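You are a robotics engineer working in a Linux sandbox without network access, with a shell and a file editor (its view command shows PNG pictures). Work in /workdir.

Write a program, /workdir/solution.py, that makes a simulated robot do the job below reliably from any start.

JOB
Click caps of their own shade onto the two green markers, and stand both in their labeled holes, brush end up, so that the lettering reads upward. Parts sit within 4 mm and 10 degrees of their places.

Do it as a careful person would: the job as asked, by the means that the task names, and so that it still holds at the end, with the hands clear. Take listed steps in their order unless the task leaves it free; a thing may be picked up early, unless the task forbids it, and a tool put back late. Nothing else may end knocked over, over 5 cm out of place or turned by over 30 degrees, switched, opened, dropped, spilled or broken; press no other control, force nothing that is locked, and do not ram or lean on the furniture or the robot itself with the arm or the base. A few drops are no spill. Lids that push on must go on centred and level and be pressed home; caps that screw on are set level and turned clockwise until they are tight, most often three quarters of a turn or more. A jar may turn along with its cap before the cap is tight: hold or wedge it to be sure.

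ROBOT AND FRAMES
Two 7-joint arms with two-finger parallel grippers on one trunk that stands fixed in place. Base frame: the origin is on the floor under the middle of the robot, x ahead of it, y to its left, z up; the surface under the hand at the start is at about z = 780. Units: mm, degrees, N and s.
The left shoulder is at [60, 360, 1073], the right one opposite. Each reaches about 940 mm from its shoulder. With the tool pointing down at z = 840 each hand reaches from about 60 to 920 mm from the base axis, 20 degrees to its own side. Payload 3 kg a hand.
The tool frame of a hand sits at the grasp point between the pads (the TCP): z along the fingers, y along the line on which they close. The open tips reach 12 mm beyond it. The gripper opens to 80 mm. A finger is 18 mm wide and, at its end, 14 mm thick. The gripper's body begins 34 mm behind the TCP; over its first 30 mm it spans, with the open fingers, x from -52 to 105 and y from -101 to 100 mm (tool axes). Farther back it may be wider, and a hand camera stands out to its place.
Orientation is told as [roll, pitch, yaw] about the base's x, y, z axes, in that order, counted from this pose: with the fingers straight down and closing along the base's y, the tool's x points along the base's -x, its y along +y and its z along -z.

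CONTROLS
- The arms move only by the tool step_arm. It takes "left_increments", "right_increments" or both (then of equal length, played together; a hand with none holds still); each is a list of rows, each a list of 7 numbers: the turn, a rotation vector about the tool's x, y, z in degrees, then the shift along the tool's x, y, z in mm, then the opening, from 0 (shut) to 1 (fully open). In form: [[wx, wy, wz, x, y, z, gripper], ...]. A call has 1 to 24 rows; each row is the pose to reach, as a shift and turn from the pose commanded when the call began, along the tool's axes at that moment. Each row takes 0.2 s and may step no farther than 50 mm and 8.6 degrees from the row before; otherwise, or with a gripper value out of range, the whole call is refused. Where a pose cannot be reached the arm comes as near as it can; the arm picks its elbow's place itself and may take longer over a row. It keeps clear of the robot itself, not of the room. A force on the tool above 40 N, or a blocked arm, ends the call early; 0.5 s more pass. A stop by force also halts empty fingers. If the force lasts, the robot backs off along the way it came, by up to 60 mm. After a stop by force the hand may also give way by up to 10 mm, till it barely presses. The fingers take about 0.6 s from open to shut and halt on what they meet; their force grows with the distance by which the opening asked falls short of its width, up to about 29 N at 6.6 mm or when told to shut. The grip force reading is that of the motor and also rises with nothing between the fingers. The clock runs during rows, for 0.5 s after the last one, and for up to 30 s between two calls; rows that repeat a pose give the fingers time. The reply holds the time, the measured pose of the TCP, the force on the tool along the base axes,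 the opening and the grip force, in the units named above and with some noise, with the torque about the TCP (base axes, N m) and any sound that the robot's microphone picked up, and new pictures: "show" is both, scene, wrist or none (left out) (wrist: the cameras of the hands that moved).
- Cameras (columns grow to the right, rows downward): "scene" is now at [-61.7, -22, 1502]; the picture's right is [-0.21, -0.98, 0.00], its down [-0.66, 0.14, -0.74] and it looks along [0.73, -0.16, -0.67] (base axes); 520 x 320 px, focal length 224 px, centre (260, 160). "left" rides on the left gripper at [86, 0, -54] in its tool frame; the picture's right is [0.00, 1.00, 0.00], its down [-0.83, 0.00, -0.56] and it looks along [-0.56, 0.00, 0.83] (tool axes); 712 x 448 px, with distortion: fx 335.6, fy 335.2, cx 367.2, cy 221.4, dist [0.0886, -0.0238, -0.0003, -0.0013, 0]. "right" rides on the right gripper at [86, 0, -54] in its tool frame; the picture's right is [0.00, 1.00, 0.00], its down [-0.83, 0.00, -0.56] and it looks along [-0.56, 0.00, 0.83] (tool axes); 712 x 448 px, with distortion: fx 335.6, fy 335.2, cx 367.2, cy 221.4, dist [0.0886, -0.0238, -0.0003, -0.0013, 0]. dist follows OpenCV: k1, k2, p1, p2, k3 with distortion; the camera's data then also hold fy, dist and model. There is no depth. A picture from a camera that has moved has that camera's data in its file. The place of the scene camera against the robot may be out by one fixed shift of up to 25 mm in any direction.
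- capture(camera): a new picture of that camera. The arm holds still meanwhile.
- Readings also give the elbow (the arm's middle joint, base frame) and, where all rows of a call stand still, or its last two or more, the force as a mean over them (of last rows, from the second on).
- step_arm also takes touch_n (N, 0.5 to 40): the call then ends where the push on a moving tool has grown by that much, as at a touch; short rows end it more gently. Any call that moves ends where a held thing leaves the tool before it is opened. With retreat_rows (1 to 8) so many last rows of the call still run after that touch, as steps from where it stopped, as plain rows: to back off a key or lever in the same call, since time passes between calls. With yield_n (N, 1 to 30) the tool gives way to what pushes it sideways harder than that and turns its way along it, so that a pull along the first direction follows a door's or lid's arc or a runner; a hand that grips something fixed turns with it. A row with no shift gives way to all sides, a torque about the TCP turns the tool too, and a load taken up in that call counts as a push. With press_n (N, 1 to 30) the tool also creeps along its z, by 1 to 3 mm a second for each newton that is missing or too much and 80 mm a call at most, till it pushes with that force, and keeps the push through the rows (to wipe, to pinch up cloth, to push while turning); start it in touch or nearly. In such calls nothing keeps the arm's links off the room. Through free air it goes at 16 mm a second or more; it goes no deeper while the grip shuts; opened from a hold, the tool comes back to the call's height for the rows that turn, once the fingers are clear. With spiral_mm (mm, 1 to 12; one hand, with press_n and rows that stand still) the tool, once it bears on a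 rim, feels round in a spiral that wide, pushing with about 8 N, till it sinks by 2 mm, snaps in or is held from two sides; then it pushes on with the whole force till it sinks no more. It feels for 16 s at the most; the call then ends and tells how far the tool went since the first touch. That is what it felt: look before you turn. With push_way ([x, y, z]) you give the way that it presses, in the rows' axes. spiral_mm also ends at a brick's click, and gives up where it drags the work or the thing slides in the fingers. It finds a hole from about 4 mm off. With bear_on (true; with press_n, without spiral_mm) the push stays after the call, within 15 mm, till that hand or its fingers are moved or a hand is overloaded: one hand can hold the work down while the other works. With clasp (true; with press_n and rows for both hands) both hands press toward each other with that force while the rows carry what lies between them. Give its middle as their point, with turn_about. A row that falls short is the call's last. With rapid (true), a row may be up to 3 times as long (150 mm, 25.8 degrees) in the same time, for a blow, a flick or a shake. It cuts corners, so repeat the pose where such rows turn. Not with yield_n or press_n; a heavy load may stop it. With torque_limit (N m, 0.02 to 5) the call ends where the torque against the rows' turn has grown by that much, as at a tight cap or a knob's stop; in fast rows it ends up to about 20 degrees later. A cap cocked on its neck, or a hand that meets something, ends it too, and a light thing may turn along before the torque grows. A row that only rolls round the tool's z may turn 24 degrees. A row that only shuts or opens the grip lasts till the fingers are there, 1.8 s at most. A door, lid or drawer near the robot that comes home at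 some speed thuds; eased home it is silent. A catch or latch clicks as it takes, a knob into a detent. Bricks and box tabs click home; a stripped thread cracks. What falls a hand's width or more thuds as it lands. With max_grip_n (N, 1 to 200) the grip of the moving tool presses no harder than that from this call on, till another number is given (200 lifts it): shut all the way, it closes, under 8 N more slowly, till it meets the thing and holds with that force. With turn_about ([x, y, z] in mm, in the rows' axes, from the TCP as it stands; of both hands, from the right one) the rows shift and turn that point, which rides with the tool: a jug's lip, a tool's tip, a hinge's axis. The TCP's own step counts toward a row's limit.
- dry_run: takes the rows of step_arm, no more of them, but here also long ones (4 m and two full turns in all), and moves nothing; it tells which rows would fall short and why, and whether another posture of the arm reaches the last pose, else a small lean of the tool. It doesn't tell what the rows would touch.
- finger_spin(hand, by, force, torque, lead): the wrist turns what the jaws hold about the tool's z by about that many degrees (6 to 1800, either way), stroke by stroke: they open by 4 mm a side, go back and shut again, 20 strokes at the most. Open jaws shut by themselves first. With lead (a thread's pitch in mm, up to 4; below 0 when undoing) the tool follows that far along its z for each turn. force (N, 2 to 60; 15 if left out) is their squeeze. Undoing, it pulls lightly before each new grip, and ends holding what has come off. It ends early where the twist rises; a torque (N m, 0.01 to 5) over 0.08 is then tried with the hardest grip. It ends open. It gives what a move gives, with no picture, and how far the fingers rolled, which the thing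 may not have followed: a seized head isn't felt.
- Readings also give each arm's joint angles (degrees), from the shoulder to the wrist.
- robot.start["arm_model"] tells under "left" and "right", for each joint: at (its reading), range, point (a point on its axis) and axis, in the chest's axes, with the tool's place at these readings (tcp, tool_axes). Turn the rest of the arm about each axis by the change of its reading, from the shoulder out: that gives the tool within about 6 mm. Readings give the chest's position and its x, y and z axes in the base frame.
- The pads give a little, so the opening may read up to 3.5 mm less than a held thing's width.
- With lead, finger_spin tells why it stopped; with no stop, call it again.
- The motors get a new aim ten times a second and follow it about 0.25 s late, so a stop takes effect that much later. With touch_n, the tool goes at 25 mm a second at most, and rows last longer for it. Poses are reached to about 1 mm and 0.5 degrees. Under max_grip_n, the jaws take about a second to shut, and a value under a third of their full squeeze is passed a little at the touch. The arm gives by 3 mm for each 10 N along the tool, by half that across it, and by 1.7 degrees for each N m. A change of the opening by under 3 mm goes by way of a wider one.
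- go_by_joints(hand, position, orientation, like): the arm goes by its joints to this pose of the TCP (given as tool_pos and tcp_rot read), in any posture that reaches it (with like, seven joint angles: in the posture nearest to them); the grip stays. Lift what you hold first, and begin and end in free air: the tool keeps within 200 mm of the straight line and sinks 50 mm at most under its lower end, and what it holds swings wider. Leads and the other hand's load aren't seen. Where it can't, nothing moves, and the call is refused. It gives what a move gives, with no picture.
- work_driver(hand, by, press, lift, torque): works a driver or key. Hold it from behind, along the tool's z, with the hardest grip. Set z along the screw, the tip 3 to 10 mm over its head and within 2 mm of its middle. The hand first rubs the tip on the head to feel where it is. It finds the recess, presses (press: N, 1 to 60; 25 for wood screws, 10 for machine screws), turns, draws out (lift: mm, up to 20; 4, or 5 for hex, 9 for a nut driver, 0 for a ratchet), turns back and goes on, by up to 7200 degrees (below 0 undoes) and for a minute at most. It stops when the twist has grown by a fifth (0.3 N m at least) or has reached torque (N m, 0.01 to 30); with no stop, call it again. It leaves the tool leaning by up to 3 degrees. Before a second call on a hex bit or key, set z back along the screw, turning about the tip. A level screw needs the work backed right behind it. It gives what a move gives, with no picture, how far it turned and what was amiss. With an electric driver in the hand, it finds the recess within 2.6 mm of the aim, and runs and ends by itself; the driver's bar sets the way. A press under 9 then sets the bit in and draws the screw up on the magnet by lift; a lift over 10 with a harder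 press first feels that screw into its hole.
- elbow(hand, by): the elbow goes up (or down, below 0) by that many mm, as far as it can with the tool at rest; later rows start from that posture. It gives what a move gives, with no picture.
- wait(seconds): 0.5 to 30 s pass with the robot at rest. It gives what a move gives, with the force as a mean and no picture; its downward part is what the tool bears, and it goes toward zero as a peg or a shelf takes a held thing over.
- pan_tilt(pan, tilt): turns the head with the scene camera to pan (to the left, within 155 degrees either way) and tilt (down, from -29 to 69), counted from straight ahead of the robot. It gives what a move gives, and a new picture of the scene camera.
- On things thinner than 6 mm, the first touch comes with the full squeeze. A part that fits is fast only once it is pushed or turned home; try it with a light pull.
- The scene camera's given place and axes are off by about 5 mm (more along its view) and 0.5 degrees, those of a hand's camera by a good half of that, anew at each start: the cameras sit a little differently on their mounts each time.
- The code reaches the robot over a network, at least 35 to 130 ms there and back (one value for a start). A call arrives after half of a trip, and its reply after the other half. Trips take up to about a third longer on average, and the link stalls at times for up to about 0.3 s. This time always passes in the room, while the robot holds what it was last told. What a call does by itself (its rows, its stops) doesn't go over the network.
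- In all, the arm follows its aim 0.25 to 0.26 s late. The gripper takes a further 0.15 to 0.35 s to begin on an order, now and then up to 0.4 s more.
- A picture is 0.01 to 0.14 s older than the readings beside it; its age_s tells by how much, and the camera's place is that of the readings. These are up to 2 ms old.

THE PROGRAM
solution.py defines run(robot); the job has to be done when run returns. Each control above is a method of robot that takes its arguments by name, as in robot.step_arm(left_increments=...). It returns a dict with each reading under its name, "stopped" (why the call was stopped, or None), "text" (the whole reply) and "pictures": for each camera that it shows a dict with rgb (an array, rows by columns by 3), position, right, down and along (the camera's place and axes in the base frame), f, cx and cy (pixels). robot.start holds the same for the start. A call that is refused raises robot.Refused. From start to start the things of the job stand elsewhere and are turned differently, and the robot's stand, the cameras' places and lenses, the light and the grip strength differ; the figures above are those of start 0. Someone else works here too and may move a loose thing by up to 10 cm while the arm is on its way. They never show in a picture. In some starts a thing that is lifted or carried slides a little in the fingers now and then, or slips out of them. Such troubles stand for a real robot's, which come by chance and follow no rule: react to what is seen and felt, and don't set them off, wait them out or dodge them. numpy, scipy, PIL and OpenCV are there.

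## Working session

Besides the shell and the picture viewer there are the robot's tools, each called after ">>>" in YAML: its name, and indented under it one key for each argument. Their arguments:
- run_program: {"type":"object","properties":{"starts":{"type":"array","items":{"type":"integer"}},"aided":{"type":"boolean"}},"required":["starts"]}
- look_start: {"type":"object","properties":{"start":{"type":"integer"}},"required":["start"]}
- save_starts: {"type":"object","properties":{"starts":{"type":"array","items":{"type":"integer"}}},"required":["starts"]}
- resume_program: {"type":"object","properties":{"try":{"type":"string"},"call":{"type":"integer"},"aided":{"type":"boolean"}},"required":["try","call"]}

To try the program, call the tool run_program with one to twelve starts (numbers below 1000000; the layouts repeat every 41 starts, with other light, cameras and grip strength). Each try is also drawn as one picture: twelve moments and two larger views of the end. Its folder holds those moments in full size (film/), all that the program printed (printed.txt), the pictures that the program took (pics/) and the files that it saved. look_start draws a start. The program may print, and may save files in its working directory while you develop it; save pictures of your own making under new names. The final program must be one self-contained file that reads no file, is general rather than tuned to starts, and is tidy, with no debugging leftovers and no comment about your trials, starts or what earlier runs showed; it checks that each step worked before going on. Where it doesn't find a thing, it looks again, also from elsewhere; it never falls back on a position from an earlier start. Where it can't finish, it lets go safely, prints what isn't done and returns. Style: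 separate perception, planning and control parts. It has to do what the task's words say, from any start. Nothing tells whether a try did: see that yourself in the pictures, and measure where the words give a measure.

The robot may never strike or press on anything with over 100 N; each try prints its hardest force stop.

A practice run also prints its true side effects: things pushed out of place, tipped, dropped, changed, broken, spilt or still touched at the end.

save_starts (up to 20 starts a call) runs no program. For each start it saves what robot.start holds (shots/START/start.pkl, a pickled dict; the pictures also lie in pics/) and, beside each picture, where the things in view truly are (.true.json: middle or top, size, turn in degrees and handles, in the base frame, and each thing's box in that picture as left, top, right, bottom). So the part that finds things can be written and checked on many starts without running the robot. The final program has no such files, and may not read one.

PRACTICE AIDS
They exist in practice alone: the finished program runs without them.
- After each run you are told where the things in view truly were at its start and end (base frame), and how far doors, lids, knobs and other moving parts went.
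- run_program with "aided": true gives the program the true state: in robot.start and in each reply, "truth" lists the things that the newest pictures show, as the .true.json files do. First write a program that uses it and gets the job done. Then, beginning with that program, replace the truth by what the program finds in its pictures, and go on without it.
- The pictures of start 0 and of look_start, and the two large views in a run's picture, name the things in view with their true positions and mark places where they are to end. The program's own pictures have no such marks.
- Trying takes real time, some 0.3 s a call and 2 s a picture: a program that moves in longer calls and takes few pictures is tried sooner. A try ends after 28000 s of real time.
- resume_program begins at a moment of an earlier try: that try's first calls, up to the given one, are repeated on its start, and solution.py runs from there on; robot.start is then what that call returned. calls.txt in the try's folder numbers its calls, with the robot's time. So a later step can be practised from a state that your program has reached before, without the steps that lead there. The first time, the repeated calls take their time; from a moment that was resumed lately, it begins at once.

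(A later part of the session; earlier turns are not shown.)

```bash
cd /workdir; cat src/b3_detect.py src/b4_world.py
```

```text
# ---------------------------------------------------------------- perception: finding the parts

SHARP = 0.95  # pixels per mm that it takes to tell markers and caps from other things
GOOD_FIT = {"cap": 0.6, "marker": 0.4, "stand": 0.6}  # the score from which an outline counts as found


@dataclass(eq=False)
class Part:
    """A cap, a marker or the stand, as last seen or felt."""
    kind: str
    pose: np.ndarray
    capped: set = field(default_factory=set)  # a marker's ends (1, -1) that wear a cap
    score: float = 0.0  # how well its outline fitted
    sharpness: float = 0.0  # pixels per mm of the view that it is known from
    shade: str = ""  # of the stand: the shade of the hole at +x
    lean: float = 0.0  # evidence that +x is the mouth or the brush end
    grip: np.ndarray = None  # its pose in the tool frame while it is held
    misses: int = 0  # how often a cap has failed to click on
    misfits: set = field(default_factory=set)  # a marker's ends that a cap would not stay on
    stood: bool = False

    @property
    def shape(self):
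        if self.kind == "marker":
            return marker_shape(self.capped)
        return cap_shape() if self.kind == "cap" else stand_shape()

    @property
    def solid(self):
        return part_solid(self.kind, frozenset(self.capped))

    @property
    def pieces(self):
        return [carry(self.pose, corners) for _, corners in self.shape]

    @property
    def position(self):
        return self.pose[:3, 3]

    @property
    def upright(self):
        return abs(self.pose[2, 0]) > 0.8

    @property
    def open_ends(self):
        return sorted({-1, 1} - self.capped)

    def revise(self, T):
        """Takes a new pose; what was known of its way round counts only if the axis has stayed."""
        self.lean *= T[:3, 0] @ self.pose[:3, 0] > 0.9
        self.pose = T

    def flip(self):
        self.pose = self.pose @ turn(z=180)
        self.capped = {-end for end in self.capped}
        self.lean = -self.lean


def blobs(view, colour, z):
    """Middle, direction, length and width on the plane at height z of each patch of a colour."""
    mask = (view.likeness[colour] > 0.5).astype(np.uint8)
    mask = cv2.morphologyEx(mask, cv2.MORPH_CLOSE, np.ones((3, 3), np.uint8))
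    for contour in cv2.findContours(mask, cv2.RETR_EXTERNAL, cv2.CHAIN_APPROX_NONE)[0]:
        if len(contour) >= 12:
            points = view.on_plane(contour[:, 0], z)[:, :2].astype(np.float32)
            middle, (a, b), angle = cv2.minAreaRect(points)
            if np.hypot(*middle) < WORK_RADIUS and view.scale(np.r_[middle, z]) > 0.8 * SHARP:
                yield np.r_[middle, z], angle + (90 if b > a else 0), max(a, b), min(a, b)


def fit_resting(part, view, reaches=(5, 3, 2, 1), shape=None):
    """Refines the place and heading of a part that rests on something."""
    start = part.pose

    def place(p):
        return shift(*(start[:3, 3] + [p[0], p[1], 0])) @ turn(z=p[2]) @ pose(rotation=start[:3, :3])

    params, part.score = fit_shape(shape or part.shape, place, (20, 20, 20), [view], reaches)
    part.pose = place(params)
    part.sharpness = view.scale(part.position)
    return part


def fit_askew(part, guesses, views):
    """The pose of a part that may lean or lie on something, from several views, and its least score in them."""
    fits, eye = [], views[-1].camera[:3, 3]
    for rise, guess in itertools.product((0, 8, 16), guesses):
        start = shift(*(eye - guess[:3, 3]) * rise / (eye[2] - guess[2, 3])) @ guess

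        def place(p):
            return shift(*p[:3]) @ start @ turn(*p[3:])

        roll = 20 if abs(guess[2, 0]) > 0.8 else 0.1
        T = place(fit_shape(part.shape, place, (20, 20, 20, roll, 10, 10), views, (7, 4, 2, 1, 0.8))[0])
        fits.append((T, min(outline_score(part.shape, T, [view]) for view in views)))
        if fits[-1][1] > 0.75:
            break
    return max(fits, key=lambda fit: fit[1])


def fit_held(part, views):
    """A held part's pose in the fingers, where it can slide and tilt but hardly turn aside, and its score.

    The views are told in the tool frame of the holding hand.
    """
    def place(p):
        return shift(y=p[1]) @ turn(y=p[3]) @ turn(z=p[4]) @ shift(*p[2] * across) @ part.grip @ shift(p[0])

    def fit(params, reaches):
        return fit_shape(part.shape, place, (8, 0.4, 3, 8, 0.7), views, reaches, params)

    def merit(params):
        return outline_score(part.shape, place(params), views) - abs(params[0]) / 1000

    across, reach = np.cross(part.grip[:3, 0], [0, 1, 0]), 0.6 * part.solid.points[:, 0].max()
    params = max((fit((0, 0, 0, tilt, 0), (6, 4, 2))[0] for tilt in (0, -12, 12)), key=merit)
    params = max((np.r_[slide, params[1:]] for slide in np.arange(-reach, reach, 1.2)), key=merit)
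    params, score = fit(params, (2, 1, 0.8, 0.8))
    return place(params), score


def in_sight(part, view):
    """The share of a part that is in the picture and not hidden."""
    return np.mean(view.shows(np.vstack(part.pieces)))


def colours_at(view, T, points):
    pixels = view.project(carry(T, points))
    return np.stack([sample(view.rgb[..., c], pixels) for c in range(3)], -1)


def paleness(view, pieces):
    """Blue over green on caps, leaving out glare: higher for the light shade."""
    mask = cv2.erode(view.cover(pieces), np.ones((3, 3), np.uint8))
    rgb = view.rgb[(mask > 0) & (view.likeness["green"] > 0.5)]
    if len(rgb) < 3:
        return PALE
    rgb = rgb[rgb[:, 1] >= np.percentile(rgb[:, 1], 30)]
    return np.percentile(rgb[:, 2] / rgb[:, 1], 30)


def shade_of(view, pieces):
    return SHADES[int(paleness(view, pieces) > PALE)]


def table_picture(view, image, z, middle, half, step):
    """A picture resampled on the level plane at height z, rows along x; also what is seen, and where."""
    x, y = np.meshgrid(*(np.arange(m - half, m + half, step) for m in middle[:2]), indexing="ij")
    points = np.stack([x, y, np.full_like(x, z)], -1)
    pixels = view.project(points).astype(np.float32)
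    return cv2.remap(image, pixels[..., 0], pixels[..., 1], cv2.INTER_LINEAR), view.shows(points), points


def contrast(image, inner, outer):
    """At each pixel, the mean under one mask less the mean under another."""
    return cv2.filter2D(image, -1, np.float32(inner / inner.sum() - outer / outer.sum()))


def scan_plane(view, images, z, angles, match):
    """Slides and turns a pattern over the plane at height z; yields its best scores and poses, best first.

    match gets the resampled images and the pattern's own x and y, and gives a score for each place.
    """
    middle = view.on_plane([view.matrix[:2, 2]], z)[0]
    maps, seen, points = zip(*(table_picture(view, image, z, middle, 340, 2.0) for image in images))
    grid = np.stack(np.meshgrid(*[np.arange(-46, 47, 2.0)] * 2, indexing="ij"), -1)
    scores = np.array([match(*maps, *np.moveaxis(grid @ turn(z=angle)[:2, :2], -1, 0)) for angle in angles])
    best, points = scores.max(0) * seen[0] * (np.hypot(*points[0].T[:2]).T < WORK_RADIUS), points[0]
    while True:
        i, j = np.unravel_index(best.argmax(), best.shape)
        T = shift(*points[i, j]) @ turn(z=angles[scores[:, i, j].argmax()])
        yield best[i, j], T
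        best[np.all(np.abs(carry(inverse(T), points.reshape(-1, 3))[:, :2]) < (90, 14), 1).reshape(best.shape)] = 0


def markers_along(view, T):
    """The markers, with or without caps, that best explain the colours along a line."""
    x, y = np.meshgrid(np.arange(-115, 116.0), np.arange(-6, 6.1))
    pixels = view.project(carry(T, np.stack([x, y, 0 * x], -1)))
    teal, green = (2 * np.sort(sample(view.likeness[colour], pixels), axis=0)[-width:].mean(0) - 0.8
                   for colour, width in (("teal", 5), ("green", 10)))

    def agreement(offset, capped):
        at = x[0] - offset
        low, high = (BARREL_HALF if end in capped else NECK_END - 2 for end in (-1, 1))
        return (teal[(at > -low) & (at < high)].sum()
                + sum(green[np.abs(end * at - BARREL_HALF - CAP_HALF) < CAP_HALF].sum() for end in capped))

    guesses = [max((agreement(offset, capped), offset, capped) for offset in range(-35, 36))
               for capped in ((), (1,), (-1,), (1, -1))]
    return [Part("marker", T @ shift(offset), set(capped))
            for merit, offset, capped in guesses if merit > max(guesses)[0] - 20]


def overlap(view, pieces, others):
    """The share of some pieces that lies, in the picture, on others."""
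    mask = view.cover(pieces) > 0
    return view.cover(others)[mask].sum() / max(mask.sum(), 1)


def distinct(view, parts):
    """Of parts that explain the same pixels, those that fit best."""
    kept = []
    for part in sorted(parts, key=lambda p: -p.score):
        if all(overlap(view, part.pieces, other.pieces) < 0.3 for other in kept):
            kept.append(part)
    return kept


def find_markers(view):
    """Teal barrels with a green cap or a green nib at an end."""
    def bar(teal, x, y):
        flanks = [contrast(teal, (np.abs(x) < 44) & (np.abs(y) < 5), (np.abs(x) < 44) & (np.abs(y - side) < 3))
                  for side in (-14, 14)]
        return np.minimum(*flanks)

    fits, scan = [], scan_plane(view, [view.likeness["teal"]], TABLE_Z + BARREL_RADIUS + 1, range(0, 180, 9), bar)
    for match, T in itertools.islice(scan, 6):
        if match < 0.25:
            break
        barrel = fit_resting(Part("marker", T), view, (5, 3), marker_shape(())[:1])
        fits += [fit_resting(marker, view, (4, 3, 2, 1)) for marker in markers_along(view, barrel.pose)]
    found = []
    tips = [[[end * x, y, 0] for x in range(62, 72) for y in (-1, 0, 1)] for end in (1, -1)]
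    for marker in distinct(view, fits):
        green = np.sort(sample(view.likeness["green"], view.project(carry(marker.pose, tips))), axis=1)[:, -4]
        if marker.score > GOOD_FIT["marker"] and green.max() > 0.4 and in_sight(marker, view) == 1 and marker.sharpness > SHARP:
            if marker.capped:
                marker.shade = shade_of(view, [carry(marker.pose, cap_corners(end * BARREL_HALF, end))
                                               for end in marker.capped])
            found.append(marker)
    return found


def seems_loose(cap, view):
    """Whether all round a cap can be seen, and no barrel goes on from an end of it."""
    around = carry(cap.pose, cap_corners(CAP_HALF, -1) * [1.3, 1.6, 1.6])
    beyond = [view.project(carry(cap.pose, [[end * (CAP_HALF + x), y, 0] for x in range(3, 30, 3) for y in (-4, 0, 4)]))
              for end in (1, -1)]
    return view.shows(around).all() and max(sample(view.likeness["teal"], pixels).mean() for pixels in beyond) < 0.6


def find_caps(view):
    """Green things with the outline of a lying or standing cap."""
    fits = []
    for middle, angle, length, width in blobs(view, "green", TABLE_Z + CAP_RADIUS):
        if not (12 < length < 100 and 8 < width < 55):
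            continue
        raised = view.on_plane(view.project(middle), TABLE_Z + CAP_HALF)[0]
        guesses = [shift(*middle) @ turn(z=angle + a) for a in (0, -25, 25, 90)]
        guesses += [shift(*raised) @ turn(z=a) @ turn(y=90) for a in (0, 30, 60)]
        if length > 50:
            guesses += [shift(*(s * (length / 2 - 14) * turn(z=angle)[:3, 0])) @ T for T in guesses for s in (-1, 1)]
        fits += [fit_resting(Part("cap", T), view, (6, 3, 1.5, 1)) for T in guesses]
    found = [cap for cap in distinct(view, fits)
             if cap.score > GOOD_FIT["cap"] and cap.sharpness > SHARP and in_sight(cap, view) > 0.6]
    for cap in found:
        cap.shade = shade_of(view, cap.pieces)
    return found


def shows_top(stand, view):
    """Whether a view looks down on the stand and has nearly all of it in sight."""
    steep = unit(view.camera[:3, 3] - stand.position)[2] > 0.7
    return steep and view.shows(carry(stand.pose, stand.solid.points * [1, 1, 0])).mean() > 0.7


def find_stand(view):
    """The stand, by its two dark holes beside two green labels."""
    def top(light, green, x, y):
        x = np.abs(np.abs(x) - HOLE_PITCH)
        face = (x < 19) & (np.abs(y) < 25)
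        hole, label = (x < 7) & (np.abs(y) < 7), (x < 15) & (np.abs(y - 18) < 5)
        wood = face & ~label & ((x > 10) | (np.abs(y) > 10))
        return np.clip(contrast(light, wood, hole), 0, 1.5) * contrast(green, label, face & ~label)

    light = np.log(cv2.GaussianBlur(view.rgb[..., 0], (0, 0), 1) + 20)
    match, T = next(scan_plane(view, [light, view.likeness["green"]], TABLE_Z + STAND_HEIGHT, range(0, 360, 10), top))
    stand = fit_resting(Part("stand", T), view, (4, 2, 1, 0.8))
    if match < 0.15 or stand.score < GOOD_FIT["stand"] or not shows_top(stand, view):
        return None
    reds = [np.percentile(colours_at(view, stand.pose, [[s * HOLE_PITCH + x, y, 0] for x in range(-13, 14)
                                                        for y in (14, 18, 22)])[:, 0], 75) for s in (1, -1)]
    stand.shade = SHADES[int(reds[0] > reds[1])]
    return stand


def face_pictures(part, view, radius, x, y):
    """The brightness, on a grid, of each long face that is turned to the camera."""
    grid = np.stack([*np.meshgrid(x, y), np.zeros((len(y), len(x)))], -1)
    for roll in (0, 90, 180, 270):
        face = part.pose @ turn(x=roll) @ shift(z=radius)
        if face[:3, 2] @ unit(view.camera[:3, 3] - face[:3, 3]) > 0.45:
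            yield np.log(colours_at(view, face, grid).mean(-1) + 10)


def read_grooves(cap, view):
    """Evidence that a cap's mouth is at +x: three grooves ring its closed half."""
    x, evidence = np.arange(-14, 14.1, 0.25), 0.0
    for face in face_pictures(cap, view, CAP_RADIUS, x, np.arange(-3, 3.1, 0.5)):
        ripple = face.mean(0) - gaussian_filter1d(face.mean(0), 5)
        closed, mouth = (abs(np.mean((ripple * np.exp(2j * np.pi * x / 3.5))[np.abs(x - middle) < 5.25]))
                         for middle in (-8, 8))
        evidence += (closed - mouth) / (closed + mouth + 0.004)
    return evidence


def read_lettering(marker, view):
    """Evidence that a marker's lettering reads toward +x: the wave beside it has a crest in its middle."""
    step, evidence = 0.25, 0.0
    x, y = np.meshgrid(np.arange(-15, 15.1, step), np.arange(-3, 3.1, step))
    wave = np.exp(-0.5 * ((y - 2 * np.cos(2 * np.pi * x / 7.25)) / 0.8) ** 2) * (np.abs(x) < 12.7)
    for face in face_pictures(marker, view, BARREL_RADIUS, np.arange(-43, 43.1, step), np.arange(-4.5, 4.6, step)):
        face = np.float32(face - np.median(face, axis=1, keepdims=True))
        forward, backward = (cv2.matchTemplate(face, np.float32(w - w.mean(1, keepdims=True)), cv2.TM_CCOEFF_NORMED)
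                             [:, np.r_[:18, -18:0]].max() for w in (wave, wave[::-1]))
        evidence += 3 * (forward - backward) * ramp(max(forward, backward), 0.4, 0.6)
    return evidence


def clutter_map(view, middle):
    """Points of the table round middle, and for each whether it is unseen or unlike bare table."""
    rgb, seen, points = table_picture(view, cv2.GaussianBlur(view.rgb, (0, 0), 2), TABLE_Z, middle, 300, 5.0)
    logs = np.log(rgb + 10)
    looks = np.dstack([logs.mean(-1) / 0.9, (logs[..., 0] - logs[..., 1]) / 0.17, (logs[..., 1] - logs[..., 2]) / 0.2])
    usual = np.median(looks[seen & (np.linalg.norm(points - middle, axis=-1) < 200)], axis=0)
    return points.reshape(-1, 3), (~seen | (np.abs(looks - usual).max(-1) > 1)).ravel()

# ---------------------------------------------------------------- perception: the state of the table


class World:
    """The stand, the green markers and the loose caps, as far as they are known."""

    def __init__(self):
        self.parts = []
        self.hints = []  # places where something was lost from sight
        self.front = None  # a place on the table before the stand, as that was first seen

    def of(self, kind, shade=None):
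        return [part for part in self.parts if part.kind == kind and shade in (None, part.shade)]

    @property
    def resting(self):
        return [part for part in self.parts if part.grip is None]

    @property
    def loose(self):
        return [part for part in self.resting if part.kind != "stand" and not part.stood]

    @property
    def stand(self):
        return next(iter(self.of("stand")), None)

    def missing(self, shades):
        """What has not been found of the things that the markers of some shades need."""
        lacking = [] if self.stand else ["the stand"]
        for shade in shades:
            markers = self.of("marker", shade)
            if len(markers) != 1:
                lacking.append(f"the {shade} green marker")
            elif len(self.of("cap", shade)) < len(markers[0].open_ends):
                lacking.append(f"a {shade} green cap")
        return lacking

    def forget(self, part):
        self.parts.remove(part)
        self.hints.append(part.position.copy())

    def absorb(self, view):
        """Takes in what a view shows; returns the parts that were seen in it."""
        view = view.behind(part for part in self.parts if part.stood)
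        self.follow_stand(view)
        bare, view = view, view.behind(self.of("stand"))
        seen = [self.merge(part, view) for part in find_markers(view)]
        others = seen + [marker for marker in self.of("marker") if in_sight(marker, view) < 1]
        seen += [self.merge(cap, view) for cap in find_caps(view)
                 if seems_loose(cap, bare) and not self.is_explained(cap, others, view)]
        for part in self.loose:
            if part not in seen and self.is_gone(part, view, seen):
                self.forget(part)
        self.settle_shades()
        return seen

    def follow_stand(self, view):
        """Drops the stand if a view shows that it has left its place, and looks for it while it is unknown."""
        if self.stand and shows_top(self.stand, view) and not self.is_in_place(self.stand, view):
            self.forget(self.stand)
        if not self.stand and (stand := find_stand(view)):
            self.parts.append(stand)
            for marker in self.parts:
                if marker.stood:
                    marker.pose = self.place(marker.shade)
            if self.front is None:
                self.front = stand.position * [1, 1, 0] + [-140, 0, TABLE_Z]

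    @staticmethod
    def is_in_place(part, view, within=5.0):
        seen = fit_resting(copy.copy(part), view, (4, 2, 1, 0.8))
        return seen.score > GOOD_FIT[part.kind] and gap(seen.pose, part.pose)[0] < within

    @staticmethod
    def is_explained(part, seen, view):
        """Whether other parts take up a part's place in the picture."""
        return overlap(view, part.pieces, [piece for other in seen for piece in other.pieces]) > 0.6

    def is_gone(self, part, view, seen):
        """Whether a view shows a part's place well, and the part isn't there."""
        return (in_sight(part, view) == 1 and view.scale(part.position) > SHARP
                and (self.is_explained(part, seen, view) or fit_resting(copy.copy(part), view, (4, 2)).score < 0.2))

    def merge(self, new, view):
        """Adds a newly seen part, or brings the known part at its place up to date."""
        old = next((old for old in self.loose
                    if old.kind == new.kind and overlap(view, new.pieces, old.pieces) > 0.3), None)
        if old is None:
            self.parts.append(new)
            return new
        if new.sharpness * new.score > 0.8 * old.sharpness * old.score or gap(old.pose, new.pose)[0] > 12:
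            if new.pose[:3, 0] @ old.pose[:3, 0] < 0:
                new.flip()
            old.revise(new.pose)
            old.capped, old.score, old.sharpness = new.capped, new.score, new.sharpness
            old.shade = new.shade or old.shade
        return old

    def settle_shades(self):
        """A marker without caps has the shade that the other marker has not."""
        markers = self.of("marker")
        if len(markers) == 2:
            for marker, other in itertools.permutations(markers):
                if other.capped and not marker.capped:
                    marker.shade = SHADES[1 - SHADES.index(other.shade)]

    def hole(self, shade):
        """The pose of the mouth of the hole that is labeled with a shade."""
        return self.stand.pose @ shift(HOLE_PITCH if shade == self.stand.shade else -HOLE_PITCH)

    def place(self, shade):
        """The pose of a marker that stands in its hole, brush end up."""
        return self.hole(shade) @ shift(z=CAPPED_HALF - HOLE_DEPTH) @ turn(y=-90)
```

```bash
cd /workdir; cat src/c1_arm.py src/c2_plan.py
```

```text
# ---------------------------------------------------------------- planning: the arms

LIMB_RADIUS = 75.0


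class Arm:
    """Kinematics of one arm, worked out for many postures at once."""

    SEEDS = [(0, 10, 10, 120, roll, 70, twist) for roll in (0, 90) for twist in (-150, -45, 60)]
    STRAIGHT = 32.0  # the elbow's angle, short of which the arm loses its reach outward

    def __init__(self, start, hand):
        model = start["arm_model"][hand]
        chest = pose(start["chest position"], np.array(start["chest axes"]).T)
        self.side = SIDE[hand]
        self.zero = np.array(model["at"])
        self.low, self.high = np.array(model["range"]).T
        self.low[3] = self.STRAIGHT
        self.points = carry(chest, model["point"])
        self.axes = unit(np.array(model["axis"]) @ chest[:3, :3].T)
        self.tool = chest @ pose(model["tcp"], np.array(model["tool_axes"]).T)

    def forward(self, joints):
        """The tool's pose, and each joint's axis and a point on it."""
        R, t = np.tile(np.eye(3), (len(joints), 1, 1)), np.zeros((len(joints), 3))
        axes, points = [], []
        for axis, point, angle in zip(self.axes, self.points, np.radians(joints - self.zero).T[..., None, None]):
            axes.append(R @ axis)
            points.append(R @ point + t)
            K = np.cross(np.eye(3), axis)
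            R = R @ (np.eye(3) + np.sin(angle) * K + (1 - np.cos(angle)) * K @ K)
            t = points[-1] - R @ point
        T = np.tile(np.eye(4), (len(joints), 1, 1))
        T[:, :3, :3], T[:, :3, 3] = R, t
        return T @ self.tool, np.stack(axes, 1), np.stack(points, 1)

    def distance(self, start, end):
        """How far the tool travels from one posture to another."""
        places = self.forward(np.linspace(start, end, 10))[0][:, :3, 3]
        return np.linalg.norm(np.diff(places, axis=0), axis=1).sum()

    def limbs(self, joints):
        """For each posture, the centres of a chain of balls that covers the arm from the shoulder to the wrist."""
        points = self.forward(joints)[2]
        return np.concatenate([np.linspace(points[:, a], points[:, b], 8, axis=1) for a, b in ((1, 3), (3, 5))], 1)

    def solve(self, goals, joints, rounds):
        """Postures for goal poses, sought from the given ones, and their strain: infinite if out of reach."""
        middle, half = (self.high + self.low) / 2, (self.high - self.low) / 2
        for k in range(rounds):
            T, axes, points = self.forward(joints)
            error = np.c_[(goals - T)[:, :3, 3] / 300, np.cross(T[:, :3, :3], goals[:, :3, :3], axis=1).sum(2) / 2]
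            J = np.concatenate([np.cross(axes, T[:, None, :3, 3] - points) / 300, axes], 2)
            ease = (-0.3 * ((joints - middle) / half) ** 3 * (k < rounds - 4))[:, None]
            push = np.linalg.solve(J.transpose(0, 2, 1) @ J + 1e-3 * np.eye(6), (error - (ease @ J)[:, 0])[..., None])
            step = ease[:, 0] + (J @ push)[..., 0]
            step *= 0.4 / np.maximum(np.abs(step).max(1, keepdims=True), 0.4)
            joints = np.clip(joints + np.degrees(step), self.low + 3, self.high - 3)
        T, _, points = self.forward(joints)
        elbow, wrist = points[:, 3], points[:, 4]
        miss = np.abs((goals - T)[:, :3] * [100, 100, 100, 1]).max((1, 2))
        strain = (10 * (ramp(np.minimum(joints - self.low, self.high - joints), 30, 0) ** 2).sum(1)
                  + 10 * ramp(elbow[:, 2], TABLE_Z + 330, TABLE_Z + 200) + 10 * ramp(self.side * elbow[:, 1], 250, 100)
                  + 5 * ramp(wrist[:, 2], TABLE_Z + 160, TABLE_Z + 80))
        possible = (miss < 1.5) & (wrist[:, 2] > TABLE_Z + 80) & (elbow[:, 2] > TABLE_Z + 200)
        return joints, np.where(possible, strain, np.inf)

    def follow(self, paths, now):
        """For each path of tool poses, the best posture to begin it in and what it costs from the posture now."""
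        seeds = np.vstack([now, self.SEEDS])
        goals = np.repeat(np.array(paths), len(seeds), axis=0)
        first, strain = self.solve(goals[:, 0], np.tile(seeds, (len(paths), 1)), 30)
        joints, live = first.copy(), np.isfinite(strain)
        for k in range(1, goals.shape[1]):
            if live.any():
                joints[live], more = self.solve(goals[live, k], joints[live], 10)
                strain[live] = np.maximum(strain[live], more)
                live = np.isfinite(strain)
        cost = (strain + np.abs(first - now).sum(1) / 150).reshape(len(paths), -1)
        best = cost.argmin(1) + len(seeds) * np.arange(len(paths))
        return first[best], cost.min(1)


# ---------------------------------------------------------------- planning: paths for the hands

SAFE_Z = TABLE_Z + 130  # a hand that travels stays above this
FINGERTIPS = np.array([[x, y, 12] for x in (-9, 9) for y in (-1, 1)], float)
HOVER = 75.0
HOP = 70.0
RELEASE = 13.0  # how much the fingers part to let go
TOPPLING = 38.0
STANDING_GRIP = 32.0, 30.0  # from the marker's middle toward the brush end; the tool's lean that way
READY = NIB_END + 10 - BARREL_HALF  # a cap this far from its seat is clear of the nib
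WITHDRAWN = 62.0  # and this far, it is quite free of the marker
ABOVE_HOLE = HOLE_DEPTH + 25  # a marker this far above its place is clear of the stand


class Setback(Exception):
    """A step did not work out; the job goes on from what is then seen."""


@dataclass
class Plan:
    """A path of tool poses, the posture to begin it in, and what else was chosen with it."""
    hand: str
    path: list
    joints: np.ndarray
    cost: float
    choice: object = None


def seat(end, away=0.0):
    """The pose of a cap on one end of a marker, in the marker's frame."""
    return shift(end * (BARREL_HALF + CAP_HALF + away)) @ turn(z=90 + 90 * end)


def slanted(slant, azimuth):
    """The direction that is slant degrees from straight down, toward an azimuth."""
    return (turn(z=azimuth) @ turn(y=-slant))[:3, :3] @ -UP


def heading(vector):
    return np.degrees(np.arctan2(vector[1], vector[0]))


def grips(part, purpose):
    """Tool poses that put the pads on two flat sides of a part, each with what speaks against it."""
    if part.upright:
        for roll, tilt in itertools.product((0, 90, 180, 270), (0, 12, -12)):
            side = (part.pose @ turn(x=roll))[:3, 1] * [1, 1, 0]
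            yield abs(tilt) / 3, frame(part.position + (CAP_HALF - 8) * UP, side, -UP) @ turn(y=tilt)
        return
    axis = unit(part.pose[:3, 0] * [1, 1, 0])
    if purpose == "stand":
        offset, tilt = STANDING_GRIP
        ways = [(0, -1, offset, tilt, 0), (3, -1, offset - 8, tilt, 0), (3, -1, offset, tilt - 7, 0)]
    else:
        # A cap's mouth is best kept toward the camera; a marker's only open end, away from it and near the fingers.
        better = 1 if part.kind == "cap" else sum(part.capped)
        middle = 0 if part.kind == "cap" else -18 * better
        offsets = (-4, 0, 4) if part.kind == "cap" else range(-36, 37, 6)
        ways = [(6 * (way == -better) + abs(offset - middle) / 3 + abs(tilt) / 6 + abs(lean), way, offset, tilt, lean)
                for way in (1, -1) for offset in offsets for tilt in (0, -12, 12, 22, 32)
                for lean in ((0, -9, 9) if offset == middle else (0,))]
    for cost, way, offset, tilt, lean in ways:
        yield cost, frame(part.position + offset * axis, way * axis, -UP) @ turn(x=lean) @ turn(y=tilt) @ shift(z=-6)
    if purpose == "move" and part.kind == "cap":
        for way, offset, tilt in itertools.product((1, -1), (0, 3, 6), (12, 22)):
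            endways = frame(part.position, way * np.cross(axis, UP), -UP)
            yield 15 + offset, endways @ shift(-offset) @ turn(y=tilt) @ shift(z=-6)


class Planner:
    """Chooses poses and routes that the arms reach and that keep clear of what is known."""

    def __init__(self, start, body, world):
        self.arms = {hand: Arm(start, hand) for hand in HANDS}
        self.body, self.world = body, world
        self.shunned = []  # grasps that met something or caught nothing
        self.random = np.random.default_rng(0)

    def points(self, hand, opening=None):
        """Points on a hand and its load, in the tool frame."""
        points = hand_solid(round(self.body.width(hand) if opening is None else opening)).points
        load = self.body.load[hand]
        return points if load is None else np.vstack([points, carry(load.grip, load.solid.points)])

    def clearance(self, points, but=None):
        """The least distance from points to the resting parts."""
        return min([FAR] + [part.solid.distance(part.pose, points) for part in self.world.resting if part is not but])

    def elbow_room(self, hand, points, limbs=None):
        """The least distance from points of one hand, and from its arm if given, to the other arm and its load."""
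        other = OTHER[hand]
        their_limbs = self.arms[other].limbs(self.body.joints(other)[None])[0]
        load, tool = self.body.load[other], self.body.tool(other)
        rooms = [hand_solid(round(self.body.width(other))).distance(tool, points),
                 cdist(points, their_limbs).min() - LIMB_RADIUS]
        if load:
            rooms.append(load.solid.distance(load.pose, points))
        if limbs is not None:
            rooms += [cdist(limbs, their_limbs).min() - 2 * LIMB_RADIUS,
                      cdist(limbs, carry(tool, self.points(other))).min() - LIMB_RADIUS]
        return min(rooms)

    def is_in_the_way(self, plan):
        """Whether the other arm is too near to where a plan begins."""
        limbs = self.arms[plan.hand].limbs(plan.joints[None])[0]
        return self.elbow_room(plan.hand, carry(plan.path[0], self.points(plan.hand)), limbs) < FAR

    def raised(self, hand, T, opening=None):
        lowest = carry(T, self.points(hand, opening))[:, 2].min()
        return shift(z=max(SAFE_Z - lowest, 0)) @ T

    def best(self, hand, options):
        """The cheapest of the options (cost, path, choice) that the arm can follow, or None."""
        options, plans = sorted(options, key=lambda option: option[0]), []
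        while options and not any(plan.cost < options[0][0] + 3 for plan in plans):
            batch, options = options[:16], options[16:]
            joints, strains = self.arms[hand].follow([path for _, path, _ in batch], self.body.joints(hand))
            plans += [Plan(hand, path, first, cost + strain, choice)
                      for (cost, path, choice), first, strain in zip(batch, joints, strains) if np.isfinite(strain)]
        return min(plans, key=lambda plan: plan.cost, default=None)

    def route(self, hand, goal, passed_over=0):
        """Postures to go through, by the joints, to a goal posture, or None. The first few routes may be passed over.

        A load is kept well in from the table's edge, if that can be done.
        """
        arm, now = self.arms[hand], self.body.joints(hand)
        ends = np.array([now, goal])
        high, strain = arm.solve(shift(z=100) @ arm.forward(ends)[0], ends, 15)
        first, last = ([q] if np.isfinite(s) else [] for q, s in zip(high, strain))
        hub = [self.rest(hand, height=320).joints]
        asides = np.clip(ends.mean(0) + self.random.normal(0, 20, (30, 7)), arm.low + 10, arm.high - 10)
        detours = [[aside] for aside in asides] + [first + [aside] + last for aside in asides]
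        routes = [[now, *stops, goal] for stops in ([], first, last, first + last, hub, first + hub + last, *detours)]
        routes.sort(key=lambda stops: sum(arm.distance(a, b) + 60 for a, b in zip(stops, stops[1:])))
        brinks = ([self.world.front[0], self.world.front[0] - 50] if self.body.load[hand] else []) + [-np.inf]
        clear = (stops for brink in brinks for stops in routes if self.is_clear(hand, stops, brink))
        for stops in itertools.islice(clear, passed_over, None):
            return np.vstack([self.hops(hand, a, b) for a, b in zip(stops, stops[1:])])

    def hops(self, hand, start, end):
        """Postures from one to another; with a load they lie close together, so that it is never swung fast."""
        length = self.arms[hand].distance(start, end) if self.body.load[hand] else 0
        return np.linspace(start, end, 2 + int(max(np.abs(end - start).max() / 130, length / HOP)))[1:]

    def is_clear(self, hand, stops, brink):
        """Whether a route keeps off the table, the parts and the other arm, with the tool's x beyond a brink."""
        postures = np.vstack([np.linspace(a, b, 3 + int(np.abs(a - b).max() / 8)) for a, b in zip(stops, stops[1:])])
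        points, margins = self.points(hand), []
        for T, limbs in zip(self.arms[hand].forward(postures)[0], self.arms[hand].limbs(postures)):
            at = carry(T, points)
            margins.append([at[:, 2].min() - SAFE_Z + 15, limbs[:, 2].min() - SAFE_Z - 50, self.clearance(at) - 30,
                            self.elbow_room(hand, at, limbs) - 40, T[0, 3] - brink])
        margins = np.array(margins)
        return np.all(margins > np.minimum(margins[[0, -1]].min(0), 0) - 5)

    def rest(self, hand, height=None):
        """Where a hand waits: over the table, on its own side; with a load, lower and farther in."""
        inward, usual = (35, 165) if self.body.load[hand] else (-10, 220)
        x = self.body.tool(hand)[0, 3] if self.world.front is None else self.world.front[0] + inward
        T = pose((x, SIDE[hand] * 420, TABLE_Z + (height or usual)), TOOL_DOWN)
        return self.best(hand, [(0, [self.raised(hand, T)], None)])

    def viewpoint(self, hand, target, distance, slant, azimuth, rolls=range(0, 360, 30)):
        """A pose from which the hand's camera looks at a target, about in the wished direction."""
        options, points = [], self.points(hand)
        around = target + np.array([[x, y, 0] for x in (-12, 12) for y in (-12, 12)])
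        stands = [stand for stand in self.world.of("stand") if np.linalg.norm((target - stand.position)[:2]) > 25]
        wish = frame((0, 0, 0), turn(z=azimuth - 90)[:3, 0], slanted(slant, azimuth))
        for (a, b), roll in itertools.product(((0, 0), (15, 0), (-15, 0), (0, 15), (0, -15)), rolls):
            camera = shift(*target) @ wish @ turn(a, b) @ turn(z=roll) @ shift(z=-distance) @ turn(x=-6)
            T = camera @ inverse(self.body.mount[hand])
            at = carry(T, points)
            if at[:, 2].min() > TABLE_Z + 50 and self.clearance(at) > 20 and self.elbow_room(hand, at) > 40:
                hidden = sum(stand.solid.hides(stand.pose, camera[:3, 3], around).mean() for stand in stands)
                options.append((3 * (a != b) + 3 * (1 + T[2, 2]) + 20 * hidden, [self.raised(hand, T), T], None))
        return self.best(hand, options)

    def grasp(self, hand, part, purpose="cap"):
        """A way to pick up a resting part, in order to "cap", "stand" or "move" it.

        The choice is the width that is gripped and how far the fingers open for it.
        """
        options = []
        for cost, T in grips(part, purpose):
            width = 2 * (CAP_HALF if abs(T[:3, 1] @ part.pose[:3, 0]) > 0.7 else BARREL_RADIUS)
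            for play in (19, 11, 5):
                opening = round(width + play)
                if not part.upright:
                    tips = carry(T, FINGERTIPS * [1, opening / 2 + 14, 1])
                    T = shift(z=max(part.position[2] - BARREL_RADIUS, TABLE_Z - 1) + 1.2 - tips[:, 2].min()) @ T
                at = carry(T, hand_solid(opening).points)
                room = self.clearance(at, part)
                failures = sum(gap(T, bad)[0] < 8 and opening >= wide for bad, wide in self.shunned)
                if room > -1 and at[:, 2].min() > TABLE_Z - 3 and failures < 2:
                    above = shift(z=HOVER) @ T
                    options.append((cost + (19 - play) / 5 + 20 * ramp(room, 8, 0) ** 2 + 15 * failures,
                                    [self.raised(hand, above, opening), above, T], (width, opening)))
                if room > 8 and not failures:
                    break
        return self.best(hand, options)

    def neighbours(self, part):
        """The loose parts that lie near a part, the nearest first."""
        points = carry(part.pose, part.solid.points)
        rooms = {other: other.solid.distance(other.pose, points) for other in self.world.loose if other is not part}
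        return sorted((other for other in rooms if rooms[other] < 35), key=rooms.get)

    def meeting(self, holder, end):
        """Paths on which one hand holds a marker still and the other puts its cap on one end.

        The second's choice is the cap's pose on the marker, with the showings that go before.
        """
        capper = OTHER[holder]
        marker, cap = self.body.load[holder], self.body.load[capper]
        options = []
        for roll in (0, 90, 180, 270):
            seated = seat(end) @ turn(x=roll)
            home, ready = (marker.grip @ seated @ shift(-away) @ inverse(cap.grip) for away in (0, READY))
            hub = ready @ shift(z=-70)
            room = min(hand_solid(14).distance(np.eye(4), carry(T, hand_solid(26).points))
                       for T in (hub, ready, home, home @ shift(z=-60)))
            showings = room > 8 and self.showings(holder, end, hub)
            if not showings:
                continue
            steps = [np.eye(4), hub, *(T for _, T in showings), ready, home]
            for place in self.meeting_places():
                T = place @ inverse(marker.grip @ seated)
                tools = {holder: T, capper: T @ home}
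                if all(SIDE[hand] * tool[1, 2] < 0.3 and tool[2, 2] < 0.4 for hand, tool in tools.items()):
                    path = [T @ step for step in steps]
                    lift = max(self.raised(capper if k else holder, P)[2, 3] - P[2, 3] for k, P in enumerate(path))
                    path = [shift(z=lift) @ P for P in path]
                    cost = 10 * ramp(room, 25, 8) + self.awkwardness(tools, path)
                    options.append((cost, path, (seated, showings)))
        if not options:
            return None
        costs, paths, seats = zip(*options)
        held, holding = self.arms[holder].follow([path[:1] for path in paths], self.body.joints(holder))
        moved, moving = self.arms[capper].follow([path[1:] for path in paths], self.body.joints(capper))
        costs = holding + moving + costs
        k = costs.argmin()
        if np.isfinite(costs[k]):
            return (Plan(holder, paths[k][:1], held[k], costs[k]),
                    Plan(capper, paths[k][1:], moved[k], costs[k], seats[k]))

    def awkwardness(self, tools, path):
        """What speaks against a meeting: cameras looking up, wrists near the trunk, loads high or near the edge."""
        looks_up = max((tool @ self.body.mount[hand])[2, 2] for hand, tool in tools.items())
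        points_ahead = max(tool[0, 2] for tool in tools.values())
        x, _, z = (np.array(path)[:, :3, 3] - self.world.front).T
        return (4 * ramp(looks_up, 0, 0.8) + 10 * ramp(points_ahead, 0.5, 1)
                + (z.max() - 200) / 35 + 10 * ramp(x.min(), 10, -70))

    def showings(self, holder, end, hub):
        """Poses of the capping hand, in the holding hand's frame, from which each hand's camera sees the
        other's load from the right and from the left; each with that camera. All lie straight from a hub.
        """
        body, capper, found = self.body, OTHER[holder], []
        moving = self.points(capper)
        fixed = [(hand_solid(14), np.eye(4)), (body.load[holder].solid, body.load[holder].grip)]
        for camera, side in itertools.product((capper, holder), (-1, 1)):
            part, own, options = body.load[OTHER[camera]], body.load[camera], []
            points = carry(part.grip, part.solid.points[::3])
            middle = carry(part.grip, [25 * end * (part.kind == "marker"), 0, 0])
            for bearing, rise, depth in itertools.product((0.4, 0.7), (-0.35, 0, 0.35), (90, 120, 150, 180)):
                target = carry(body.mount[camera], depth * np.array([side * bearing, rise, 1]))
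                R = hub[:3, :3] if camera == holder else hub[:3, :3].T
                shown = pose(target - R @ middle, R)
                view = copy.copy(body.lens[camera])
                view.camera = body.mount[camera]
                view.screens = [(hand_solid(13), np.eye(4)), (own.solid, own.grip), (hand_solid(13), shown)]
                aside = abs(unit(target - view.camera[:3, 3]) @ R[:, 1])
                merit = view.shows(carry(shown, points)).mean() * aside * view.scale(target)
                options.append((merit, shown if camera == holder else inverse(shown)))
            for merit, T in sorted(options, key=lambda option: -option[0]):
                if merit > 0.15 and all(solid.distance(where, carry(between(hub, T, share), moving)) > 12
                                        for share in np.linspace(1, 0.15, 6) for solid, where in fixed):
                    found.append((camera, T))
                    break
            else:
                return None
        return found

    def meeting_places(self):
        """Poses of a cap, between the arms and well to one side of the stand, at which the hands may meet."""
        x, y, _ = self.world.front
        middle = shift(max(x + 30, 450), np.sign(y) * np.clip(abs(y) - 240, -80, 0), TABLE_Z + 180)
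        return [middle @ turn(y=pitch) @ turn(x=roll) for pitch in range(0, 360, 45) for roll in range(0, 360, 30)]

    def laying(self, hand, clutter, stander):
        """A path that sets the hand's load on bare table, where the standing hand can take it up again.

        A cap that is held on end is set down leaning, so that it tips onto its side.
        The choice is the load as it is let go.
        """
        part, (points, foreign) = self.body.load[hand], clutter
        rest, height = min((turn(x=roll) for roll in (0, 90, 180, 270)), key=lambda R: (part.grip @ R.T)[2, 2]), CAP_RADIUS
        if abs(part.grip[2, 0]) > 0.7 and part.kind == "cap":
            rest = turn(y=TOPPLING) @ pose(rotation=TOOL_DOWN @ part.grip[:3, :3])
            height = -carry(rest, part.solid.points)[:, 2].min()
        own, length = self.points(hand, self.body.width(hand) + RELEASE), part.solid.points[:, 0].max()
        options = []
        for x, y, angle in itertools.product((35, 0, -35), range(-260, 1, 35), (0, 90, 180, 270)):
            spot = shift(*(self.world.front + [x, y, height])) @ turn(z=angle)
            under = np.all(np.abs(carry(inverse(spot), points)[:, :2]) < (length + 15, 30), 1)
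            T = spot @ rest @ inverse(part.grip)
            room = self.clearance(carry(spot @ rest, part.solid.points))
            if room > 25 and self.clearance(carry(T, own)) > 10:
                cost = 60 * foreign[under].mean() + 10 * ramp(room, FAR, 25) + np.hypot(x, y + 110) / 50
                options.append((cost, [self.raised(hand, T), T], Part(part.kind, spot @ rest, part.capped)))
        if part.kind == "marker" and options:
            options = sorted(options, key=lambda option: option[0])[:32]
            again = [next(grips(lying, "stand"))[1] for _, _, lying in options]
            costs = self.arms[stander].follow([[T] for T in again], self.body.joints(stander))[1]
            costs += [20 * ramp(self.clearance(carry(T, hand_solid(32).points)), 8, 0) for T in again]
            options = [(cost + min(more, 30), path, lying) for (cost, path, lying), more in zip(options, costs)]
        return self.best(hand, options)

    def standing(self, hand):
        """A path that brings a marker over its hole, brush end up, lowers it in and draws back.

        The choice is the marker's pose in the hole.
        """
        marker = self.body.load[hand]
        options = []
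        for roll in (0, 90, 180, 270):
            stood = self.world.place(marker.shade) @ turn(x=roll)
            T = stood @ inverse(marker.grip)
            above = shift(z=ABOVE_HOLE) @ T
            path = [self.raised(hand, above), above, T, T @ shift(z=-55)]
            room = min(self.clearance(carry(P, hand_solid(26).points)) for P in path)
            if room > 1 and T[2, 2] < -0.3 and T[2, 3] > stood[2, 3] + 12:
                options.append((10 * ramp(room, 10, 0), path, stood))
        return self.best(hand, options)

    def watching(self, hand):
        """A pose from which a hand's camera sees the other hand's marker from the side, and the stand below it."""
        holding = self.body.tool(OTHER[hand])
        across = holding[:3, 1] * np.sign(holding[:3, 1] @ (holding[:3, 3] - self.arms[hand].points[0]))
        azimuth = heading(across - 0.6 * unit(holding[:3, 2] * [1, 1, 0]))
        target = self.body.load[OTHER[hand]].position - 50 * UP
        return self.viewpoint(hand, target, 260, 56, azimuth)
```

```bash
cd /workdir; cat src/d1_body.py; cat dev/hook.py
```

```text
# ---------------------------------------------------------------- control: hands and cameras

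FULL_OPENING = 80.0
EMPTY = 10.0  # fingers that are closer than this hold nothing


class Body:
    """The robot's two hands: what they read, see, hold and do."""

    def __init__(self, robot, world):
        self.robot, self.world = robot, world
        self.state = dict(robot.start)
        self.opening = {hand: self.width(hand) for hand in HANDS}
        self.load = dict.fromkeys(HANDS)
        self.aim = {hand: self.tool(hand) for hand in HANDS}  # the poses last commanded
        self.mount, self.gain, self.lens = {}, {}, {}

    def tool(self, hand):
        return tool_pose(self.state[f"{hand}_tool_pos"], self.state[f"{hand}_tcp_rot"])

    def joints(self, hand):
        return np.array(self.state[f"{hand}_joint angles"], float)

    def width(self, hand):
        return min(self.state[f"{hand}_grip_width"], FULL_OPENING)

    def mutual_force(self, hand):
        """The force on a hand from the other, when the two touch nothing else."""
        return np.subtract(self.state[f"{hand}_contact_force"], self.state[f"{OTHER[hand]}_contact_force"]) / 2

    def call(self, control, **arguments):
        """Runs a control and follows the loads; a load that has left its fingers is a setback."""
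        reply = getattr(self.robot, control)(**arguments)
        self.state.update(reply)
        lost = [hand for hand in HANDS if self.load[hand] and self.width(hand) < EMPTY]
        for hand, part in self.load.items():
            if max(gap(self.aim[hand], self.tool(hand))) > 8 or "measured one" in (reply["stopped"] or ""):
                self.aim[hand] = self.tool(hand)
            if part:
                part.pose = self.tool(hand) @ part.grip
        for hand in lost:
            self.world.forget(self.unload(hand))
            self.open(hand, 32)
        if lost:
            raise Setback(f"something slipped out of the {lost[0]} hand")
        return reply

    def unload(self, hand):
        part, self.load[hand] = self.load[hand], None
        part.grip = None
        return part

    def release(self, hand):
        self.unload(hand)
        self.open(hand, self.width(hand) + RELEASE)

    def calibrate(self, hand):
        """Finds where the hand's camera truly sits, from a picture of the open fingers."""
        picture = self.robot.start["pictures"].get(hand)
        for _ in range(3):
            if picture is not None and self.width(hand) > 70:
                self.mount[hand], self.gain[hand], share = calibrate(picture, self.tool(hand),
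                                                                     self.state[f"{hand}_grip_width"])
                if share > 0.6:
                    break
            self.move(hand, self.aim[hand] @ turn(z=20))
            self.open(hand, FULL_OPENING)
            picture = self.call("capture", camera=hand)["pictures"][hand]
        self.lens[hand] = self.view(hand, picture)
        return self.lens[hand]

    def view(self, hand, picture):
        view = View(picture, self.tool(hand) @ self.mount[hand], self.gain[hand])
        view.screens = [(hand_solid(round(self.width(h))), self.tool(h)) for h in HANDS]
        return view

    def capture(self, hand):
        return self.view(hand, self.call("capture", camera=hand)["pictures"][hand])

    def look(self, hand):
        """A new view from a hand's camera, in which what is behind the loads doesn't count."""
        return self.capture(hand).behind(filter(None, self.load.values()))

    def rows(self, hand, rows, **options):
        grip = self.opening[hand] / FULL_OPENING
        return self.call("step_arm", **{f"{hand}_increments": [[*map(float, row), grip] for row in rows]}, **options)

    def open(self, hand, opening):
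        self.opening[hand] = opening
        self.rows(hand, np.zeros((3, 6)))

    def slide(self, hand, goal, step=30.0, **options):
        """Moves straight toward a pose, step mm a row; returns whether something stopped the hand."""
        while True:
            start = self.aim[hand]
            D = inverse(start) @ goal
            way = np.r_[rotation_vector(D[:3, :3]), D[:3, 3]]
            count = int(max(np.linalg.norm(way[:3]) / 7, np.linalg.norm(way[3:]) / step)) + 1
            shares = np.minimum(np.arange(1, count + 3) / count, 1)[:24]
            self.aim[hand] = between(start, goal, shares[-1])
            stopped = self.rows(hand, shares[:, None] * way, **options)["stopped"]
            if stopped and "row's line" in stopped:
                gone = carry(inverse(start), self.tool(hand)[:3, 3])
                self.aim[hand] = between(start, goal, np.clip(gone @ way[3:] / (way[3:] @ way[3:] + 1e-9), 0, 1))
            if stopped or shares[-1] == 1 or "out of reach" in self.state["text"]:
                return bool(stopped)

    def move(self, hand, goal, step=30.0):
        """Moves through free air to a pose, and makes sure of it."""
        if max(gap(self.aim[hand], goal)) > 0.01 and self.slide(hand, goal, step):
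            raise Setback(f"the {hand} hand was stopped: {self.state['stopped']}")
        if max(gap(self.tool(hand), goal)) > 8:
            raise Setback(f"the {hand} hand fell short")

    def swing(self, hand, T, joints):
        """Goes by the joints to a pose; returns whether the robot found a way."""
        before, self.aim[hand] = self.aim[hand], T
        try:
            reply = self.call("go_by_joints", hand=hand, position=T[:3, 3].tolist(),
                              orientation=tool_angles(T).tolist(), like=joints.tolist())
        except self.robot.Refused:
            self.aim[hand] = before
            return False
        if reply["stopped"]:
            raise Setback(f"the {hand} arm was stopped: {reply['stopped']}")
        return True



# ---- dev hooks
import pickle, time, traceback
_log = open("log.txt", "w"); _hops = open("hops.txt", "w"); _n = [0]; _t0 = time.time(); _job = [None]
np.set_printoptions(precision=1, suppress=True, linewidth=200)
def L(*a):
    print(f"[{_job[0].body.state['clock']:.0f}s #{_n[0]}]", *a, file=_log); _log.flush()
def D(p):
    if not isinstance(p, Part): return p if isinstance(p, (str, bool, int, float)) else type(p).__name__
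    s = f"<{p.shade} {p.kind} {p.position} h{heading(p.pose[:3,0]):.0f} up{p.pose[2,0]:.2f} c{sorted(p.capped)} s{p.score:.2f} l{p.lean:.2f}"
    if p.grip is not None: s += f" grip{p.grip[:3,3]} a{np.degrees(np.arctan2(p.grip[2,0],p.grip[0,0])):.1f} b{np.degrees(p.grip[1,0]):.1f}"
    return s + ">"
def _wrap(cls, name, after=None):
    f = getattr(cls, name)
    def g(self, *a, **k):
        if after is None: L(name, *[D(x) for x in a])
        try: r = f(self, *a, **k)
        except Setback as e:
            if not getattr(e, "logged", 0): e.logged = 1; L("!! SETBACK in", name, e)
            raise
        except Exception as e:
            if not getattr(e, "logged", 0): e.logged = 1; L("!! SETBACK ERROR", traceback.format_exc())
            raise
        if after: after(self, r, *a, **k)
        return r
    setattr(cls, name, g)
for _m in "pick lay_down click stand_up inspect_stand bring_near finish".split(): _wrap(Job, _m)
_wrap(Job, "survey", lambda *a: 0); _wrap(Job, "step", lambda *a: 0)
_wrap(Job, "inspect", lambda s, r, h, p: L("  inspected", D(p)))
_wrap(Job, "pick", lambda s, r, h, p, *a: L("  picked", D(p), s.body.width(h)))
_wrap(Job, "pull", lambda s, r, *a: L("  pull", round(r, 1)))
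_wrap(Job, "measure_loads", lambda s, r, *a: L("  measured", *[D(p) for p in s.body.load.values()]))
_wrap(World, "absorb", lambda s, r, v: L("  absorb", v.tag, *[D(p) for p in r], D(s.stand) if s.stand and s.stand.position[0] != getattr(s, "_sx", 0) and not setattr(s, "_sx", s.stand.position[0]) else "", "missing", s.missing(SHADES)))
MAX_STEPS = 110
_call = Body.call
def call(self, control, **k):
    _n[0] += 1; t0 = self.state["clock"]; j0 = {h: (self.joints(h), self.tool(h)) for h in HANDS}
    try: r = _call(self, control, **k)
    except self.robot.Refused as e:
        _n[0] -= 0; L("   refused", control, e); raise
    finally:
        st = self.state
        extra = [l for l in st["text"].split("\n") if not l.startswith(("clock", "left_", "right_", "chest", "head ", "pictures", "stopped", "taken", "stops so far", "left joints", "right joints"))]
        h = k.get("hand") or k.get("camera") or ("left" if "left_increments" in k else "right")
        if st["stopped"] or extra or "touch_n" in k: L("    ", control, h, st[h + "_tool_pos"], "F", st[h + "_contact_force"], "w", st[h + "_grip_width"], st["stopped"], extra)
    if control == "go_by_joints":
        d = np.abs(self.joints(h) - k["like"]).max()
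        print(h, bool(self.load[h]), round(self.state["clock"] - t0, 2), np.abs(self.joints(h) - j0[h][0]).max().round(1), round(gap(self.tool(h), j0[h][1])[0]), self.tool(h)[:3, 3], file=_hops); _hops.flush()
        if d > 20: L("     posture differs", h, self.joints(h), np.array(k["like"]))
    return r
Body.call = call
_view = Body.view
def view(self, hand, picture):
    v = _view(self, hand, picture)
    import inspect as _i
    who = [f.function for f in _i.stack()[1:5] if f.function not in ("g", "look", "capture", "look_at", "<listcomp>")][0]
    v.tag = f"v{_n[0]:03d}_{hand}_{who}"
    pic = {k: x for k, x in picture.items() if k != "rgb"}; pic["png"] = cv2.imencode(".png", np.asarray(picture["rgb"], np.uint8))[1]
    pickle.dump(dict(pic=pic, camera=v.camera, gain=self.gain[hand], tools={h: self.tool(h) for h in HANDS}, widths={h: self.width(h) for h in HANDS},
                     truth=self.state.get("truth"), parts=[dict(vars(p), holder=_job[0].holder(p)) for p in self.world.parts]), open(v.tag + ".pkl", "wb"))
    return v
Body.view = view
_fh = fit_held
def fit_held(part, views):
    g, s = _fh(part, views); q = copy.copy(part); q.grip = g; q.score = s; L("   fit_held", D(part), "->", D(q)); return g, s
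def run(robot):
    _job[0] = Job(robot)
    try: _job[0].run()
    except Exception: L(traceback.format_exc()); raise
    finally: L("END real", round(time.time() - _t0), "cpu", round(time.process_time()), "undone", _job[0].undone())
_slide = Body.slide
VERBOSE = [False]
def slide(self, hand, goal, step=30.0, **o):
    r = _slide(self, hand, goal, step, **o); T = self.tool(hand)
    if VERBOSE[0] or o: L("      slide", hand, "err", (T - goal)[:3, 3], rotation_vector(T[:3, :3] @ goal[:3, :3].T), "other", self.tool(OTHER[hand])[:3, 3], self.mutual_force(hand))
    return r
Body.slide = slide
_push = Job.push
def push(self, hand, home, axis):
    F = []; f = Body.mutual_force
    def mf(b, h):
        r = f(b, h); F.append(f"{r @ axis:.0f}/{np.linalg.norm(r - r @ axis * axis):.0f}"); return r
    Body.mutual_force = mf
    try: _push(self, hand, home, axis)
    finally: Body.mutual_force = f; L("  pushed", *F)
Job.push = push
```

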